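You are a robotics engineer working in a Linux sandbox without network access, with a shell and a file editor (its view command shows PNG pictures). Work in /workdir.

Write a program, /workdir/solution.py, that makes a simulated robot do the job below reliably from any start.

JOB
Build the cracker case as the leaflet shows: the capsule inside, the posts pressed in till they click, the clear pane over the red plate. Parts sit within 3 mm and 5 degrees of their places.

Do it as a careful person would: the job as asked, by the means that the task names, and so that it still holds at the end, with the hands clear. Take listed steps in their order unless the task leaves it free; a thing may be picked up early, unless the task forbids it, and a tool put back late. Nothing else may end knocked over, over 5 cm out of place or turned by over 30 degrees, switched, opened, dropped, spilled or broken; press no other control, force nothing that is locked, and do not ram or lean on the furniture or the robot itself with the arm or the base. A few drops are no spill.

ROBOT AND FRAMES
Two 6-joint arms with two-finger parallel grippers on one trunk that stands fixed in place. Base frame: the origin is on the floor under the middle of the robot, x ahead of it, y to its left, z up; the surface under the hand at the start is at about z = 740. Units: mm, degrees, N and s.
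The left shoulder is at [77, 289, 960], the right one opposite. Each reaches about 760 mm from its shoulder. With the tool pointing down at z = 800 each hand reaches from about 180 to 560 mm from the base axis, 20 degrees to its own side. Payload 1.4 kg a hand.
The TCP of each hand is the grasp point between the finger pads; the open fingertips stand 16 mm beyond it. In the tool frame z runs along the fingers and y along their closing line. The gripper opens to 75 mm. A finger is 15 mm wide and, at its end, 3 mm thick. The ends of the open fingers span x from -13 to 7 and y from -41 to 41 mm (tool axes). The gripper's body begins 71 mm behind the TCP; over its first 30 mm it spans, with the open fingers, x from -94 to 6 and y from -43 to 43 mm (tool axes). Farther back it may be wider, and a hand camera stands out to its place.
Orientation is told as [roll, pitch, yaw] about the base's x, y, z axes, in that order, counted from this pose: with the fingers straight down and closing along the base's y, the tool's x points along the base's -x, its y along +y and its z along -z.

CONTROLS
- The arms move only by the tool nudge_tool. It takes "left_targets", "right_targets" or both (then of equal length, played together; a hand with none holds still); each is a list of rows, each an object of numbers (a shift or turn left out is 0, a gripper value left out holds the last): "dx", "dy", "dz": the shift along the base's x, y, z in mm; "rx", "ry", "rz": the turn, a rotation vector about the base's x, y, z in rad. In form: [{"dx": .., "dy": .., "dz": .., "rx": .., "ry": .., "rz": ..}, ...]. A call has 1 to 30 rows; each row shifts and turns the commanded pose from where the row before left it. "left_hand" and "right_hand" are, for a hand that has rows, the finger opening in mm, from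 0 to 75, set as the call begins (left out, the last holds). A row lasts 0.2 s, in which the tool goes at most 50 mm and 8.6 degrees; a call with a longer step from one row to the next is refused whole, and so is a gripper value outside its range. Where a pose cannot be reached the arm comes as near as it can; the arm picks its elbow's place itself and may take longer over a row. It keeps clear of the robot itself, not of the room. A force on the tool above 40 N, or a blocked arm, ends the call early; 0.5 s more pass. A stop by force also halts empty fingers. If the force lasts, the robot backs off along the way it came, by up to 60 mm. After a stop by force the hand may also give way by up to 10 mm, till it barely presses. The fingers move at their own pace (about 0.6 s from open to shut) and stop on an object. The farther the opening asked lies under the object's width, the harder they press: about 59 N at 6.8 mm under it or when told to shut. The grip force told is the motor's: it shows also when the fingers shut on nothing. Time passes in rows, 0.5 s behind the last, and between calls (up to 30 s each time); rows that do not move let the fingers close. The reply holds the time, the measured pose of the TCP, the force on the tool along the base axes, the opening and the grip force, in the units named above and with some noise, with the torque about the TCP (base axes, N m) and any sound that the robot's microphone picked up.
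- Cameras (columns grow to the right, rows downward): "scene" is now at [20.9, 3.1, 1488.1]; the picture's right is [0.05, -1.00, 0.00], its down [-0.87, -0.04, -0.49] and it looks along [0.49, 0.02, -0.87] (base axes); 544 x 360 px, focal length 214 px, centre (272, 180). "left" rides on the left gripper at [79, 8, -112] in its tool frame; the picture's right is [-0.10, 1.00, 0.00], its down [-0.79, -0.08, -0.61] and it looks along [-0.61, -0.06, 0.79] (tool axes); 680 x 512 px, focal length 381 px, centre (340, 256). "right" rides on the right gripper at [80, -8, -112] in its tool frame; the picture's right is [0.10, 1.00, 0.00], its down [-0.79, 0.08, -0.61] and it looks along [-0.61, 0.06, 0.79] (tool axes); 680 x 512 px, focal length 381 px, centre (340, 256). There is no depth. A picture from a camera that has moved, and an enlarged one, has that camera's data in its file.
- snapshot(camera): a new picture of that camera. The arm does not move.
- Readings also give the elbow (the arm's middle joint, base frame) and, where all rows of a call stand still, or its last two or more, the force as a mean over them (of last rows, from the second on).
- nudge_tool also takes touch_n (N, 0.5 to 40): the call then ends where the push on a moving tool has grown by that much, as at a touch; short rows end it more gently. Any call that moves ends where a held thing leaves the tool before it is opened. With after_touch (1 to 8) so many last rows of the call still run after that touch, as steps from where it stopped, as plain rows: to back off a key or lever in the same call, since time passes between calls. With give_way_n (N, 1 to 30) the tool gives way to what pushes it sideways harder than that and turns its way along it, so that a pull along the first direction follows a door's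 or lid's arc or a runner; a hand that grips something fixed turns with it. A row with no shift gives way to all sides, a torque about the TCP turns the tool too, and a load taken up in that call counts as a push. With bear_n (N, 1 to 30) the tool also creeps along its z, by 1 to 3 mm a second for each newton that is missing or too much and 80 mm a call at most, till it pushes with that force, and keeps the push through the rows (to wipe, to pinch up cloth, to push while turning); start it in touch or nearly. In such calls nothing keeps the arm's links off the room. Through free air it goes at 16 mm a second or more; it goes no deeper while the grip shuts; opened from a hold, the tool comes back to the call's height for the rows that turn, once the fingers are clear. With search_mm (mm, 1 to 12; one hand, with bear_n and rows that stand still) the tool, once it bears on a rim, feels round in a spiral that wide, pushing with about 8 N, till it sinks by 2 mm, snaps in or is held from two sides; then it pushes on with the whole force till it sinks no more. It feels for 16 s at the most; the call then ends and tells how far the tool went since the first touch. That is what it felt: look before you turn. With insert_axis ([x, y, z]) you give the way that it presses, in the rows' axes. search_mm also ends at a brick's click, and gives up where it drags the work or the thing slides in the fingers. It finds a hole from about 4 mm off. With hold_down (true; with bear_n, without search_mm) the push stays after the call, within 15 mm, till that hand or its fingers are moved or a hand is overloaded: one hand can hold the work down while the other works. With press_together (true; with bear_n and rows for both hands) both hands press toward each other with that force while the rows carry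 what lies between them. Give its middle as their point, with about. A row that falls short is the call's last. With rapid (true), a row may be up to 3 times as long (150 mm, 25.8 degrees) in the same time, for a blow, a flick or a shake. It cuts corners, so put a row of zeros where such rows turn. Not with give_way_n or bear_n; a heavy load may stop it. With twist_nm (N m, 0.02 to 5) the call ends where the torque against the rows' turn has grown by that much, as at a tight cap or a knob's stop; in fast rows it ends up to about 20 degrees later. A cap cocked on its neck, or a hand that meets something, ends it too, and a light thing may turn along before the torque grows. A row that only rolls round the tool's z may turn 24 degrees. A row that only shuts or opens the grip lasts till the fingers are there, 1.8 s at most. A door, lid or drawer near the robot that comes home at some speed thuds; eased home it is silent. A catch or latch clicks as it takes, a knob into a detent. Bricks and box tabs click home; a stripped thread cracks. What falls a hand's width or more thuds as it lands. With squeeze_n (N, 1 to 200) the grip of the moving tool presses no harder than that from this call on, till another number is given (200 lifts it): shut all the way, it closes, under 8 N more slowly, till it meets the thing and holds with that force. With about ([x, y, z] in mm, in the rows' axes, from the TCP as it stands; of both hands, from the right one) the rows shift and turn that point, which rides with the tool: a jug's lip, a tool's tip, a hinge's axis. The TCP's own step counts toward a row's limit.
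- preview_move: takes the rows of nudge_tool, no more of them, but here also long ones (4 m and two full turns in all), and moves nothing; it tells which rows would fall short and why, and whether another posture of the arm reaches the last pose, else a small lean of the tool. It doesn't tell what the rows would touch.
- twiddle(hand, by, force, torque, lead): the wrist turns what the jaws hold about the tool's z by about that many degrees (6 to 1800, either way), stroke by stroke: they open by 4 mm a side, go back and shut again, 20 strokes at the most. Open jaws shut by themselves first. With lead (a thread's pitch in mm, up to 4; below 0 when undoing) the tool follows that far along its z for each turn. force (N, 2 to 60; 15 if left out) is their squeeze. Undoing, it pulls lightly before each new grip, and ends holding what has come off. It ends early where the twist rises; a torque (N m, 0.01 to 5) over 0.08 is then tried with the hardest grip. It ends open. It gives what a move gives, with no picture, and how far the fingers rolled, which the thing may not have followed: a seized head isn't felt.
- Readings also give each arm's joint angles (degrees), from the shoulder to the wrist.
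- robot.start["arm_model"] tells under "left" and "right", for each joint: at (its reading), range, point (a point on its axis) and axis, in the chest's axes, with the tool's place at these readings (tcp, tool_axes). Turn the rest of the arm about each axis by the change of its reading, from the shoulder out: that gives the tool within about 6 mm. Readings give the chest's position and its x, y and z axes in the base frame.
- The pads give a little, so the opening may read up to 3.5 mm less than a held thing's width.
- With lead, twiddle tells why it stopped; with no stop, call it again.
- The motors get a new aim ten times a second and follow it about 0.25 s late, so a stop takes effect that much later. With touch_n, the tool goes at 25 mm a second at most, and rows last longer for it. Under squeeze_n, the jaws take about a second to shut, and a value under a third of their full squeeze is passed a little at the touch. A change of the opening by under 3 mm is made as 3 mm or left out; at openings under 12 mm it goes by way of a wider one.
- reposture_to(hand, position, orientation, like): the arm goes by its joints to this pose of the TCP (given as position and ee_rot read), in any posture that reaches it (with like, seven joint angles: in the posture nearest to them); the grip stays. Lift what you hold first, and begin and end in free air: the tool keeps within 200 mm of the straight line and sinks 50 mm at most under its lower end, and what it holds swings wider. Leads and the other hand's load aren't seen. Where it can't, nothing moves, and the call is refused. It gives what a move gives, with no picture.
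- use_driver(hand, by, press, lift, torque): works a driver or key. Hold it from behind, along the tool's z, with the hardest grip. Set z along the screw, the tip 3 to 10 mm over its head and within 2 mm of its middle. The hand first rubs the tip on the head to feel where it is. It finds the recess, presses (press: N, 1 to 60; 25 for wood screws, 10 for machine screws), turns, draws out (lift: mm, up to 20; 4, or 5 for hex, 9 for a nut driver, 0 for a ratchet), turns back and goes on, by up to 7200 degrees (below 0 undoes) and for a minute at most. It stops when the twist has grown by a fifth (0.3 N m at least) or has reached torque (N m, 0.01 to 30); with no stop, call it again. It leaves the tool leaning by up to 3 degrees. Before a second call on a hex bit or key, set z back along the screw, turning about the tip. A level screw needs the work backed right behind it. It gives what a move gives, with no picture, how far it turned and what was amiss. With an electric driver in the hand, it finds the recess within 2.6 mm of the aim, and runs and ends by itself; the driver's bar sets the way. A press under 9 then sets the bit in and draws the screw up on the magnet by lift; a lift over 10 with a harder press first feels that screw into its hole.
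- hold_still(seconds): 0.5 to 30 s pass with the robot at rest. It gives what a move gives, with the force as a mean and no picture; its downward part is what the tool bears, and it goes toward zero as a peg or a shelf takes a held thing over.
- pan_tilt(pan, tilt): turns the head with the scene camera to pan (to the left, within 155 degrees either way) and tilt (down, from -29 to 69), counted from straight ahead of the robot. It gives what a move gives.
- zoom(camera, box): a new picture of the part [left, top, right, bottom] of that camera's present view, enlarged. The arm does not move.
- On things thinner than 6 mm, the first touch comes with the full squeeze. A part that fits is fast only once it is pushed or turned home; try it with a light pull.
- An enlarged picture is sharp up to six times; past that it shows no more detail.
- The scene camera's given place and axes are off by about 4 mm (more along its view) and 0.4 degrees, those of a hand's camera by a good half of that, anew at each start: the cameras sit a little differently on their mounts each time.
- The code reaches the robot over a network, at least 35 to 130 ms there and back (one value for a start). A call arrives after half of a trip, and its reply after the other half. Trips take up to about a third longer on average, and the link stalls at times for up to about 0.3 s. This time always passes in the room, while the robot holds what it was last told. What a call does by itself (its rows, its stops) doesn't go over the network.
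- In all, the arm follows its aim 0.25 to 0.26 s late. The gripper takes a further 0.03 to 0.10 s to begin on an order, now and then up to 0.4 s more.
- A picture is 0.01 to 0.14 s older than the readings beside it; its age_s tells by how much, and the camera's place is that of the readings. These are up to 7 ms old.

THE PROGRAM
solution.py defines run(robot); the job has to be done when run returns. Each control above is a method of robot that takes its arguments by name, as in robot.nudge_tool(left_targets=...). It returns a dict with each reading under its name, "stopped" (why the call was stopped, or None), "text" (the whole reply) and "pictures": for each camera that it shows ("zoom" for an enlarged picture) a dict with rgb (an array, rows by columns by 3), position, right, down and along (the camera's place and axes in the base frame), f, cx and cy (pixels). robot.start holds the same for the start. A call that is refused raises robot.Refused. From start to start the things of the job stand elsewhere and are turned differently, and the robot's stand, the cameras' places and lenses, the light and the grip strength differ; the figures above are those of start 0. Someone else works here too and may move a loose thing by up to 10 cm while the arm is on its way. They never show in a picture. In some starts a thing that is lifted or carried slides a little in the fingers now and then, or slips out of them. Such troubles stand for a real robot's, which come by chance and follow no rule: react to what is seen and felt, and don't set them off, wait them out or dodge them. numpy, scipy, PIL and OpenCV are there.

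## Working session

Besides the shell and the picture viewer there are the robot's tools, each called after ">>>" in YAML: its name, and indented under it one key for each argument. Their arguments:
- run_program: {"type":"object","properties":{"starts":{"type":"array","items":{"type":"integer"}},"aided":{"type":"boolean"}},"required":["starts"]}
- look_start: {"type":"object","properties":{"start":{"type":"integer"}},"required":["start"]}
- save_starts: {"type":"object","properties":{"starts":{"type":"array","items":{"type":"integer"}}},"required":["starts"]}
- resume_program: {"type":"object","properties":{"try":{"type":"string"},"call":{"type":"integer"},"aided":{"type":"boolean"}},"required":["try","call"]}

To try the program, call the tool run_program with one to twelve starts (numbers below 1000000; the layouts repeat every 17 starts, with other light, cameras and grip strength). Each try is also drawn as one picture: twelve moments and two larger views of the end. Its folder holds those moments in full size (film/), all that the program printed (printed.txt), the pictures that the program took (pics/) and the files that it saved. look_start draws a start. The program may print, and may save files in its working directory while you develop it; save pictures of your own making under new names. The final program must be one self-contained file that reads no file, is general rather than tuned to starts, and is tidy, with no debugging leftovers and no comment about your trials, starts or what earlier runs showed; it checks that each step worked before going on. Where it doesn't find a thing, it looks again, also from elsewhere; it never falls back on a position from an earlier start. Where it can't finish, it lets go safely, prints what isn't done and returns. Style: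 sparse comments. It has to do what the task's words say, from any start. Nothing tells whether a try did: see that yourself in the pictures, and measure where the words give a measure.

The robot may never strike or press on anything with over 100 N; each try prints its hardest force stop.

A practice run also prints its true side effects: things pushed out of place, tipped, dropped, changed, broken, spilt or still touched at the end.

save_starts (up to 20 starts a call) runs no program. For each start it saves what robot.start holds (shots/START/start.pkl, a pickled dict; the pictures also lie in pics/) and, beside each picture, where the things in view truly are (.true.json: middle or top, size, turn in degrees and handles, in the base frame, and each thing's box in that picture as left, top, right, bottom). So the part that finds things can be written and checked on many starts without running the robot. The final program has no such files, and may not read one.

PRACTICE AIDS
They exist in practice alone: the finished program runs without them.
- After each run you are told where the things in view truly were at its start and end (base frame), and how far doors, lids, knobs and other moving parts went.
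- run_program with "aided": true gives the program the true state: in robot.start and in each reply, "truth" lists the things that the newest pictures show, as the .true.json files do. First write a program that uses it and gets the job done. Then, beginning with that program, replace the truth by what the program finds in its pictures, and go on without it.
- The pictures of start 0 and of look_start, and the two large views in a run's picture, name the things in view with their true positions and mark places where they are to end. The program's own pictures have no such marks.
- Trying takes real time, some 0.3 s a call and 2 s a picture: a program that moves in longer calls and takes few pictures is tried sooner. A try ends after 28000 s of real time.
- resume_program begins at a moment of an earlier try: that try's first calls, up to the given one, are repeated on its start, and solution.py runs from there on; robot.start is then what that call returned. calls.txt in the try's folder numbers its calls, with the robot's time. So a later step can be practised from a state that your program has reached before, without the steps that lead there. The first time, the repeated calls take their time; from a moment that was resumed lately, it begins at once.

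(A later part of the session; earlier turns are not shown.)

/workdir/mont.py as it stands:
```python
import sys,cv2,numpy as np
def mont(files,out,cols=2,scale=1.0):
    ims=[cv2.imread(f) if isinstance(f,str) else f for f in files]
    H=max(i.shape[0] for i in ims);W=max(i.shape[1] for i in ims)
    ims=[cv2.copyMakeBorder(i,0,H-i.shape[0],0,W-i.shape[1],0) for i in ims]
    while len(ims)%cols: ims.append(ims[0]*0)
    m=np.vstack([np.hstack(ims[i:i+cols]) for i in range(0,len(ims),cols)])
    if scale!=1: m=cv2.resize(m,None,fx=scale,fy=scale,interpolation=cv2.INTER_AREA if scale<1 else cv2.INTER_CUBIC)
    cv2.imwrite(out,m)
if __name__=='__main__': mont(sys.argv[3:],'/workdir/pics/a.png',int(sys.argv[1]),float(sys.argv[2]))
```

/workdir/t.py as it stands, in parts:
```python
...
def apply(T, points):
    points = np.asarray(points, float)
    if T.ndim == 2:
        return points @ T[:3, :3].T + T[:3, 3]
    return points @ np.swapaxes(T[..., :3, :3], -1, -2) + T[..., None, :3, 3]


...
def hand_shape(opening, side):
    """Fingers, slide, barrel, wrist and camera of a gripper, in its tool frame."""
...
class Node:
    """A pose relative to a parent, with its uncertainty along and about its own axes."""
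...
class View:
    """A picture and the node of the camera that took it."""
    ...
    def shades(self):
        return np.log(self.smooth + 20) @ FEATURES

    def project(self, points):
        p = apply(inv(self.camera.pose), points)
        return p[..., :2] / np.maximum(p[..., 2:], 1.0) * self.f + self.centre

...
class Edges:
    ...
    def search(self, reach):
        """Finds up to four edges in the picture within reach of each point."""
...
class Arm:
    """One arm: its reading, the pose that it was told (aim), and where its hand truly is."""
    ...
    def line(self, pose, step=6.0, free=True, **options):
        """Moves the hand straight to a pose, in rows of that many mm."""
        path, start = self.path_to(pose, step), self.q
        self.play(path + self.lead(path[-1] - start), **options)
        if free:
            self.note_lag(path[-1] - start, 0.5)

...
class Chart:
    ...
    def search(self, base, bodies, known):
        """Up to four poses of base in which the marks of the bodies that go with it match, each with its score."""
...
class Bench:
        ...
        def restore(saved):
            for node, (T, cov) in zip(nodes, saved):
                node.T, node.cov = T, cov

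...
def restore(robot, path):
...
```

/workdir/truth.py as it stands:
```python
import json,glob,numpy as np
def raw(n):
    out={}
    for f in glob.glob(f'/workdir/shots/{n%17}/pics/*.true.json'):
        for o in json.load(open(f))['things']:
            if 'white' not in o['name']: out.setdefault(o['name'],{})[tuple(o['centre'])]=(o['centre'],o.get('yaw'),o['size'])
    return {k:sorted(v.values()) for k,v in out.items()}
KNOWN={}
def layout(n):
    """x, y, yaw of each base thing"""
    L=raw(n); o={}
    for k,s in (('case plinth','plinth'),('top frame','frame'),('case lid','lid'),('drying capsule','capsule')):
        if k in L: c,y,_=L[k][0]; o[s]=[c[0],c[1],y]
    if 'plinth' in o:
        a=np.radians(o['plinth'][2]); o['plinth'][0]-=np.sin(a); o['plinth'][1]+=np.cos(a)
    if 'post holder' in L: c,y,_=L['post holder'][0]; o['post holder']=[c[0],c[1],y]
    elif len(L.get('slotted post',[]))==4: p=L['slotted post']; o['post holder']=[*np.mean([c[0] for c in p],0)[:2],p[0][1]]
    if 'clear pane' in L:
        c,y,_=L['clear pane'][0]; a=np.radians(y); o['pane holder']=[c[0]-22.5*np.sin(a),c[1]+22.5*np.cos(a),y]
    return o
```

View /workdir/pics/a.png

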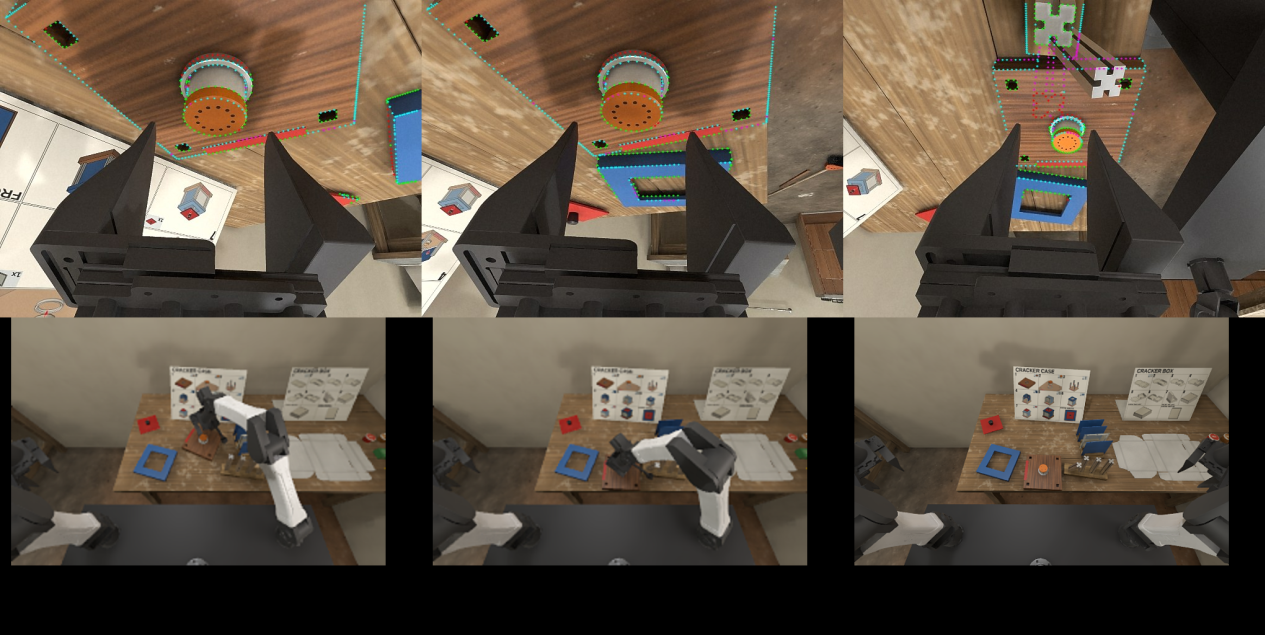

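```bash
cd /workdir && for s in 132 126; do grep -B4 -A1 -m1 "FAILED" runs/030_start$s/log.txt | cut -c1-130; grep -B6 -m1 "FAILED" runs/030_start$s/log.txt | grep take; done; for s in 176 123; do echo == $s; grep -B9 "FAILED" runs/030_start$s/log.txt | grep -v "line_up\|locate" | cut -c1-190; done
```

```text
[279] fit 109 0.1s  fram:0.92/0.87 <top frame 1.5mm 0.1d> <left hand 3.7mm 0.4d>
[280] at grasp [-0.2  2.8 -0.7 -0.3 -0.4  0.1]
[281] width 35.7
[282]   * nudge_tool stopped in row 6 (left hand): the held thing left the tool; the commanded pose is now the measured one []
[283] FAILED set_cover the left arm was stopped: stopped in row 6 (left hand): the held thing left the tool; the commanded pose is
[284] LOST the top frame [378.  298.3 774.9]
[275] take the top frame left tilt 10 [ 0. 68. 23.] place [  0.    0.  118.5   0.    0.    0. ]
[282] fit 107 0.1s  lid:0.89/0.85 <the lid 2.3mm 0.0d> <left hand 2.5mm 0.2d>
[284] at grasp [ 0.9 -0.1  0.  -0.3  0.5  0.3]
[285] width 24.5
[287]   * nudge_tool stopped in row 10 (left hand): the held thing left the tool; the commanded pose is now the measured one []
[288] FAILED set_cover the left arm was stopped: stopped in row 10 (left hand): the held thing left the tool; the commanded pose i
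[289] LOST the lid [503.9  82.5 909.3]
[277] take the lid left tilt 32 [ 0.  0. 32.] place [  0.    0.  131.5   0.    0.    0. ]
== 176
[130] slide [ 1.4 -3.8  0.3 -0.4 -0.3  0.6] [ 4.4 -0.5  1.3] [ 0.5 -0.3  1.2  4.3  1.3 -1.3]
[134] fit 62 0.4s  hold:0.55/0.54 <ne holder 3.4mm 0.2d> pane:0.36/0.22 pane:0.89/0.34 pane:0.27/0.26 <ight hand 1.9mm 0.5d>
[134] fit 63 0.4s  hold:0.53/0.53 <ne holder 3.4mm 0.4d> pane:0.35/0.22 pane:0.88/0.34 pane:0.10/0.09 <ight hand 2.3mm 0.6d>
[134] rack off goal [ 3.  -0.1  0.3 -0.2  0.2  0.4]
[134] == checkpoint draw_rack sim 230 real 323
[134] choose [3.6 2.4 3.7 4.7 2.5 8.5 4.8 2.6 8.6] (2, 1, 0) 1
[134] take a blue pane right tilt 40 [  0.   0. 115.] place [  0.  70.   0.   0.   0. 180.]
[136] fit 64 0.4s  pane:0.47/0.33 pane:0.23/0.21 <ight hand 1.8mm 0.5d>
[136] fit 65 0.4s  pane:0.47/0.33 pane:0.22/0.20 <ight hand 1.7mm 0.5d>
[136] FAILED set_pane a blue pane is not seen where it was
--
[169] fit 91 0.3s  plin:0.91/0.87 pane:0.98/0.98
[169] ends [ 63.2   0.3  -9.  -63.6   0.8   8. ] [ 0.2  7.7 -0.3] [ 0.6 -0.3 -1.2]
[172] fit 92 0.3s  plin:0.92/0.87 pane:0.98/0.98 <ight hand 1.6mm 0.2d>
[172] ends [ 63.   -0.5 -18.7 -64.5  -0.2  -7.8] [ 0.1  4.9 -0.2] [-2.2 -2.  -1.7]
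[175] fit 93 0.3s  plin:0.92/0.86 pane:0.96/0.98
[175] ends [ 63.5   0.  -31.  -64.5  -0.1 -30.8] [-0.1  0.1  0.1] [-3.5 -2.4 -2.8]
[179] fit 94 0.4s  plin:0.87/0.87 pane:0.83/0.87 <blue pane 2.4mm 0.6d> <ight hand 1.2mm 0.2d>
[179] ends [  63.4   -0.5 -125.3  -64.6   -1.1 -123.9] [-0.6  0.6  0.3] [0.7 0.5 4.6]
[179] FAILED set_pane a blue pane does not go down
== 123
[129] fit 62 0.2s  hold:0.53/0.47 <ne holder 2.6mm 1.9d> pane:0.18/0.15 <ight hand 1.3mm 0.3d>
[129] WEAK the pane holder 0.4741450532071077
[129] rack off goal [-1.6 -3.4 -0.3  0.  -0.  -1.8]
[129] == checkpoint draw_rack sim 215 real 309
[129] choose [1.3 2.2 1.9 1.5 2.4 2.1 2.3 2.9 2.6] (0, 1, 2) 0
[129] take a blue pane right tilt 24 [  0.   0. 115.] place [70. -0.  0.  0.  0. 90.]
[131] fit 63 0.2s  pane:0.07/0.10 <ight hand 1.4mm 0.5d>
[131] fit 64 0.2s  <ne holder 4.2mm 0.9d> pane:0.31/0.33 pane:0.44/0.25 pane:0.34/0.35 <ight hand 2.6mm 0.5d>
[131] WEAK a blue pane 0.41297044135675853
[131] FAILED set_pane a blue pane is not seen where it was
--
[139] fit 80 0.1s  <ne holder 31.1mm 5.0d>
[139] fit 81 0.1s 
[141] fit 82 0.3s  <ne holder 5.9mm 0.7d> pane:0.28/0.25
[141] choose [1.8 2.4 2.1 2.  2.5 2.2 2.4 2.9 2.7] (0, 1, 2) 0
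[141] take a blue pane right tilt 32 [  0.   0. 115.] place [70. -0.  0.  0.  0. 90.]
[143] fit 83 0.2s  pane:0.29/0.32 <ight hand 1.8mm 0.4d>
[143] fit 84 0.2s  pane:0.34/0.37 <ight hand 2.8mm 0.6d>
[143] WEAK a blue pane 0.46850490464274436
[143] FAILED set_pane a blue pane is not seen where it was
```

```bash
cd /workdir && python3 mont.py 3 0.62 runs/030_start176/fits/0{62,65}_0.jpg runs/030_start176/fits/094_1.jpg runs/030_start123/fits/0{62,64,84}_0.jpg; grep -A14 "179\] FAILED" runs/030_start176/log.txt | grep -v "fit [0-9]* [0-9.]*s *$" | cut -c1-150; grep -A45 "179\] FAILED" runs/030_start176/log.txt | grep "ends\|placed" | cut -c1-150
```

```text
[179] FAILED set_pane a blue pane does not go down
[188] fit 95 0.1s  plin:0.76/0.74 <he plinth 2.1mm 0.3d>
[188] fit 96 0.1s  plin:0.72/0.71
[188] fit 97 0.1s  plin:0.70/0.69 <he plinth 2.4mm 0.3d>
[188] fit 98 0.1s  plin:0.70/0.69
[188] fit 99 0.1s  plin:0.76/0.75 <he plinth 1.8mm 0.3d>
[188] locate the plinth [7.6 7.6 6.  7.2 5.9 7.  5.2 7.1 5.5 7.5]
[188] locate the top frame [9.5 7.1 8.5 6.9 8.5 7.1 7.5 7.5 5.5 6.7]
[194] ends [ 57.4   3.1  21.1 -69.9   2.3  34.5] [0.4 6.  0.3] [ 0.5 -1.4 -0.3]
[200] ends [ 63.6   0.5  -7.1 -63.3   1.1   9.9] [ 0.2  7.6 -0.3] [ 1.3  1.5 -0.5]
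[203] ends [ 63.4  -0.4 -16.6 -64.2  -0.1  -6.3] [ 0.1  4.6 -0.1] [-1.1 -1.7 -0.6]
[206] ends [ 63.1   0.2 -30.5 -64.9   0.1 -29.7] [-0.2  0.4  0. ] [-2.8 -1.2 -1.6]
[210] ends [  61.1    0.1 -129.3  -66.9   -0.2 -127.4] [-0.2  0.8  0.1] [0.4 0.4 4.1]
[215] placed a blue pane [-0.4 -0.   0.6  0.  -0.   0. ]
```

View /workdir/pics/a.png

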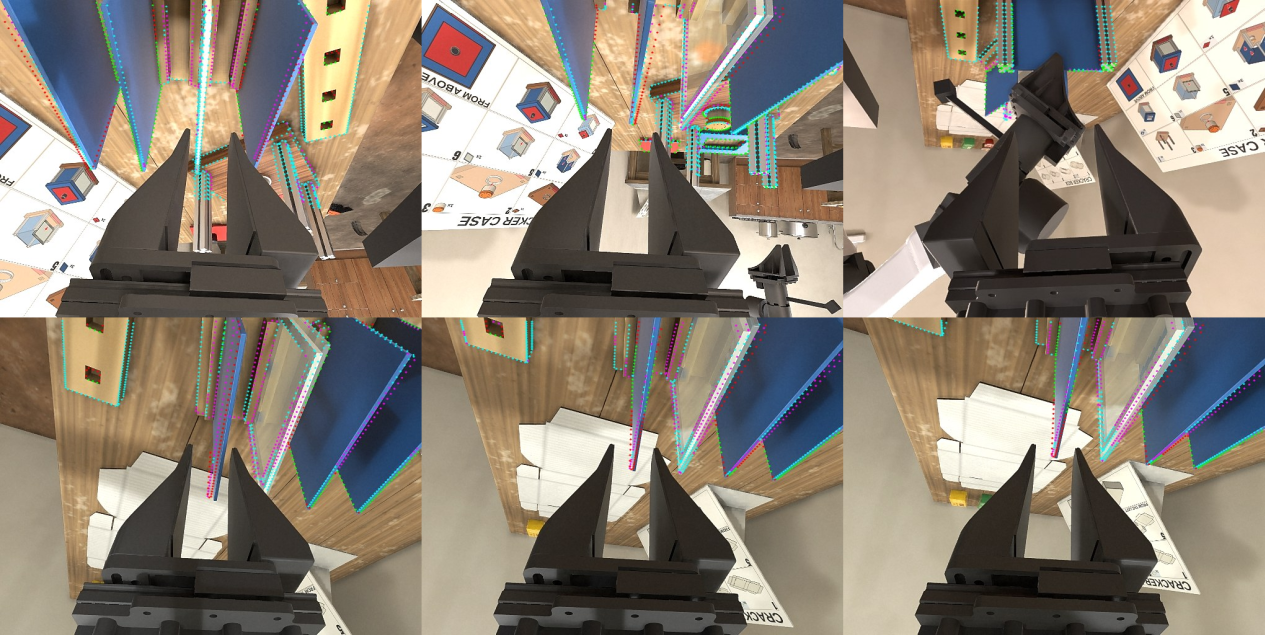

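```bash
cd /workdir && ls runs/030_start139/pics | head -12; cat > off.py <<'E'
import json
from PIL import Image
def load(p):
    d=json.load(open(p[:-4]+'.json')); d['rgb']=np.array(Image.open(p).convert('RGB')); return d
ims=[]
for p,side in (('shots/0/pics/000_left.png',1),('shots/0/pics/000_right.png',-1),('shots/5/pics/000_left.png',1),('shots/9/pics/000_right.png',-1)):
    st=pickle.load(open(p.split('pics')[0]+'start.pkl','rb'))
    class R: start=st
    a=Arm('left' if side==1 else 'right',R)
    v=View(st['pictures'][a.name],a.camera)
    im=cv2.resize(np.clip(v.rgb[:,:,::-1]*1.6,0,255).astype(np.uint8),None,fx=2,fy=2)
    S=hand_shape(a.width,side)
    for e in S.edges[:]:
        if e[:,2].min()<-15: continue
        u=(v.project(apply(a.hand.pose,e))+.5)*2-.5
        cv2.line(im,tuple(np.round(u[0]*16).astype(int).tolist()),tuple(np.round(u[1]*16).astype(int).tolist()),(0,255,0),1,cv2.LINE_AA,4)
    ims.append(im[350:750,350:1000]); print(a.width, a.camera.T[:3,3])
cv2.imwrite('pics/a.png',np.vstack([np.hstack(ims[:2]),np.hstack(ims[2:])]))
E
cat src/[a-h]_*.py src/z_dev.py off.py > t.py; python3 t.py
```

```text
000_left.json
000_left.png
000_right.json
000_right.png
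000_scene.json
000_scene.png
007_scene.json
007_scene.png
008_zoom.json
008_zoom.png
009_zoom.json
009_zoom.png
75.1 [  79.7    7.9 -112.1]
75.1 [  80.    -7.9 -112.1]
75.0 [  79.     7.3 -112. ]
74.9 [  79.6   -8.  -112.3]
```

View /workdir/pics/a.png

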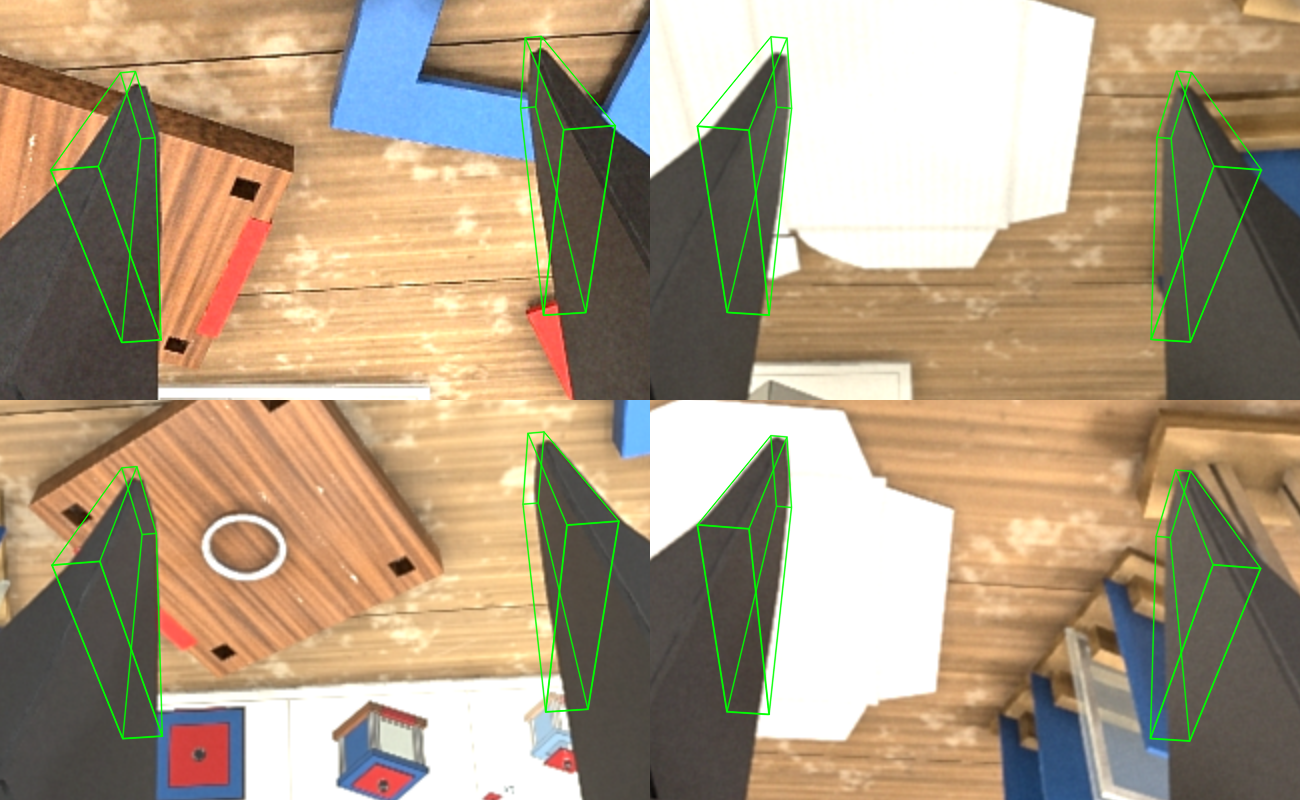

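```bash
cd /workdir && cat > off.py <<'E'
import json,glob,re
from PIL import Image
def load(p):
    d=json.load(open(p[:-4]+'.json')); d['rgb']=np.array(Image.open(p).convert('RGB')); return d
print({k:v for k,v in load('runs/030_start139/pics/000_left.png').items() if k!='rgb'})
def finger_edges(view, hand, opening):
    ys=np.arange(-7,7.1,.2); out=[]
    for s in (-1,1):
        t,y=np.meshgrid(np.linspace(0.1,0.9,40),ys,indexing='ij')
        pts=np.stack([-9-28*t, s*opening/2+y, 16-30*t],-1)
        px=view.project(apply(hand,pts.reshape(-1,3))).reshape(*t.shape,2).astype(np.float32)
        L=cv2.remap(view.shades[...,0].copy(),px,None,cv2.INTER_LINEAR)
        g=np.median(-s*np.gradient(L,axis=1),0)
        out.append((ys[g.argmax()],g.max()*100))
    return out
res=[]
for d in sorted(glob.glob('runs/02[58]_*')+glob.glob('runs/030_*')):
    arm=None; out={}
    for l in open(d+'/log.txt'):
        m=re.search(r'take (.*) (left|right) tilt',l)
        if m: arm=m[2]
        if 'meeting' in l: arm='left' if arm=='right' else 'right'
        m=re.search(r'jaws \[\s*(\S+)',l)
        if m: out[arm]=float(m[1])
    s=d[9:]
    for name,side in (('left',1),('right',-1)):
        if name not in out: continue
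        pic=load(d+'/pics/000_%s.png'%name)
        # nominal mount from the data of start 0
        st=pickle.load(open('shots/0/start.pkl','rb'))
        class R: start=st
        C=Arm(name,R).camera.T
        lg=pickle.load(open(d+'/log.pkl','rb'))
        j=restore(None,sorted(glob.glob(d+'/ck_*capsule.pkl'))[0]); C=j.arms[side<0].camera.T
        v=View(pic,Node(C)); (a,ga),(b,gb)=finger_edges(v,np.eye(4),75)
        s+=' | %5.1f vs %5.1f  half %.1f  g %2.0f %2.0f'%((a+b)/2,out[name],(b-a)/2,ga,gb); res.append(((a+b)/2-out[name],side))
    print(s)
r=np.array(res); print([(np.median(r[r[:,1]==s,0]),np.std(r[r[:,1]==s,0])) for s in (1,-1)])
E
cat src/[a-h]_*.py src/z_dev.py off.py > t.py; python3 t.py
```

```text
{'position': [184.4, 76.0, 1124.6], 'right': [0.0969, 0.9953, 0.0004], 'down': [0.7817, -0.0763, 0.619], 'along': [0.6162, -0.0597, -0.7853], 'f': 381.0, 'cx': 340.0, 'cy': 256.0, 'age_s': 0.045}
start100 |  -1.6 vs  -1.4  half 1.6  g  6  5 |   0.1 vs   0.4  half 0.3  g  1  4
start102 |   0.0 vs  -0.2  half 0.4  g  5  6 |   2.3 vs   2.1  half 0.7  g  8  2
start103 |  -1.0 vs  -0.9  half 0.8  g  5  8 |  -0.5 vs  -0.7  half 1.1  g  7  5
start104 |   1.3 vs   1.7  half 2.5  g  6  7 |   0.7 vs   0.5  half 1.5  g 10  1
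start105 |   2.0 vs   2.3  half 2.0  g  4  6 |   0.2 vs   0.4  half 1.0  g  2  4
start106 |   1.8 vs   1.8  half 1.4  g  5  5 |  -0.4 vs  -0.4  half 1.2  g  1  5
start107 |   0.7 vs   0.7  half 1.5  g  5  7 |   2.5 vs   2.1  half 1.5  g  8  4
start108 |   1.0 vs   1.3  half 1.6  g  5  3 |   0.9 vs   0.5  half 2.3  g  9  6
start68 |   0.0 vs  -0.1  half 0.6  g  5  7 |  -1.8 vs  -1.8  half 0.6  g  5  5
start82 |   1.5 vs   1.9  half 1.5  g  7  7 |   2.5 vs   2.4  half 1.3  g  9  2
start83 |   2.2 vs   2.3  half 1.0  g  5  3 |   2.2 vs   1.9  half 1.6  g  6  3
start99 |   0.4 vs   0.9  half 1.8  g  6  5 |  -2.0 vs  -1.9  half 1.2  g  3  4
start109 |   1.9 vs   2.0  half 0.9  g  6  7 |  -1.1 vs  -1.1  half 0.1  g 12  4
start110 |  -3.1 vs  -2.3  half 3.1  g  5  6 |   0.5 vs   0.2  half 1.1  g  9  3
start111 |   0.6 vs   0.5  half 0.2  g  6  6 |  -1.8 vs   0.5  half -1.0  g 11  0
start112 |   0.8 vs   0.5  half 0.6  g  4  4 |   0.5 vs   0.2  half 1.7  g  2  4
start113 |  -2.0 vs  -1.3  half 3.4  g  6  6 |  -1.7 vs  -1.6  half 0.7  g 13  4
start114 |   1.1 vs   0.8  half 0.5  g  4  3 |  -0.8 vs  -1.4  half 0.8  g 11  0
start115 |  -1.7 vs  -1.5  half 1.5  g  6  5 |   0.3 vs   0.1  half 0.1  g 10  5
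start116 |   1.1 vs   1.1  half 1.7  g  5  6 |  -1.1 vs  -0.9  half 0.1  g  3  3
start118 |  -2.3 vs  -2.2  half 1.1  g  4  6 |   0.8 vs   0.5  half 1.6  g  8  5
start125 |   0.9 vs   0.9  half 0.3  g  5  6 |   1.3 vs   1.0  half 1.3  g 10  5
start142 |   0.2 vs   0.4  half 2.2  g  8  7 |   0.3 vs  -0.0  half 1.5  g 12 10
start119 |  -1.1 vs  -0.9  half 1.7  g  5  8
start120 |   1.1 vs   1.2  half 0.9  g  6  8 |   2.5 vs   2.2  half 0.9  g 12  5
start121 |  -1.8 vs  -1.5  half 3.0  g  5  5 |   0.9 vs   0.6  half 2.1  g 10  1
start122 |  -2.4 vs  -2.6  half 0.2  g  6  6 |  -0.8 vs  -1.1  half 2.0  g  4  5
start123 |  -0.8 vs  -0.4  half 2.6  g  6  4 |   1.5 vs   1.1  half 1.5  g  2  3
start124 |   1.5 vs   1.7  half 1.3  g  5  7 |   0.8 vs   0.5  half 1.2  g 10  3
start126 |  -3.0 vs  -2.2  half 2.0  g  5  6 |   1.4 vs   1.2  half 2.0  g  1  5
start127 |   0.7 vs   0.7  half 1.1  g  5  6 |  -0.9 vs  -0.9  half 0.5  g  9  3
start132 |  -2.4 vs  -2.1  half 1.8  g  5  5 |  -0.3 vs  -0.7  half 1.3  g 10  4
start139 |   4.3 vs   4.0  half 1.1  g  5  7 |   1.2 vs   0.6  half 2.6  g  3  3
start159 |   1.3 vs   1.3  half 0.5  g  6  7 |   2.5 vs   2.1  half 0.9  g 10  5
start176 |   0.2 vs   0.1  half 0.4  g  8  8 |  -0.3 vs  -0.8  half 2.3  g 11  5
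[(np.float64(-0.09999999999999465), np.float64(0.2801457346686928)), (np.float64(0.3000000000000058), np.float64(0.47705120759859815))]
```

```bash
cd /workdir && ls && wc -l src/*.py && cat mk.sh && cat ed.py && cat sm.sh lg.sh
```

```text
__pycache__
chk.py
dbg.py
ed.py
ex.py
full.py
kin0.py
kinmod.py
lg.sh
mk.sh
mont.py
montage.py
off.py
pics
pl.py
plan_sim.py
rect.py
runs
shots
sm.sh
solution.py
src
src_019
src_024
src_028
start0
sw.pkl
t.py
t2.py
tb.py
tb2.py
truth.py
tw.py
   244 src/a_geometry.py
   278 src/b_vision.py
   270 src/c_arm.py
    99 src/d_find.py
    45 src/dev0.py
   267 src/e_plan.py
   278 src/f_bench.py
   447 src/g_job.py
    39 src/kin.py
    94 src/z_dev.py
  2061 total
#!/bin/sh
cd /workdir; cat src/[a-h]_*.py src/z_dev.py ${1:-ex.py} > solution.py; python3 -m py_compile solution.py && (python3 -m pyflakes solution.py 2>/dev/null | head)
def sub(path, old, new, count=1):
    path='/workdir/src/'+path
    s=open(path).read(); assert old in s, (path, old); open(path,'w').write(s.replace(old,new,count))
def cut(path, start, end, new):
    path='/workdir/src/'+path
    s=open(path).read(); i=s.index(start); j=s.index(end,i+1) if end else len(s); open(path,'w').write(s[:i]+new+s[j:])
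#!/bin/sh
# summary of unusual events in runs
for d in "$@"; do echo "== $d"; grep -h "FAILED\|RESYNC\|HELD\|LOST\|  \* \|WEAK" $d/log.txt | cut -c1-190; grep -h "placed the top\|placed the lid" $d/log.txt | cut -c1-70 | tr '\n' ' '; echo "line_ups $(grep -c line_up $d/log.txt) entered $(grep -c entered $d/log.txt) ends $(grep -c ends $d/log.txt) press $(grep -c press $d/log.txt)"; done
#!/bin/sh
awk -F'[][]' -v a=$2 -v b=$3 '$2>=a && $2<=b' runs/*$1/log.txt | grep -v "locate" | cut -c1-${4:-150}
```

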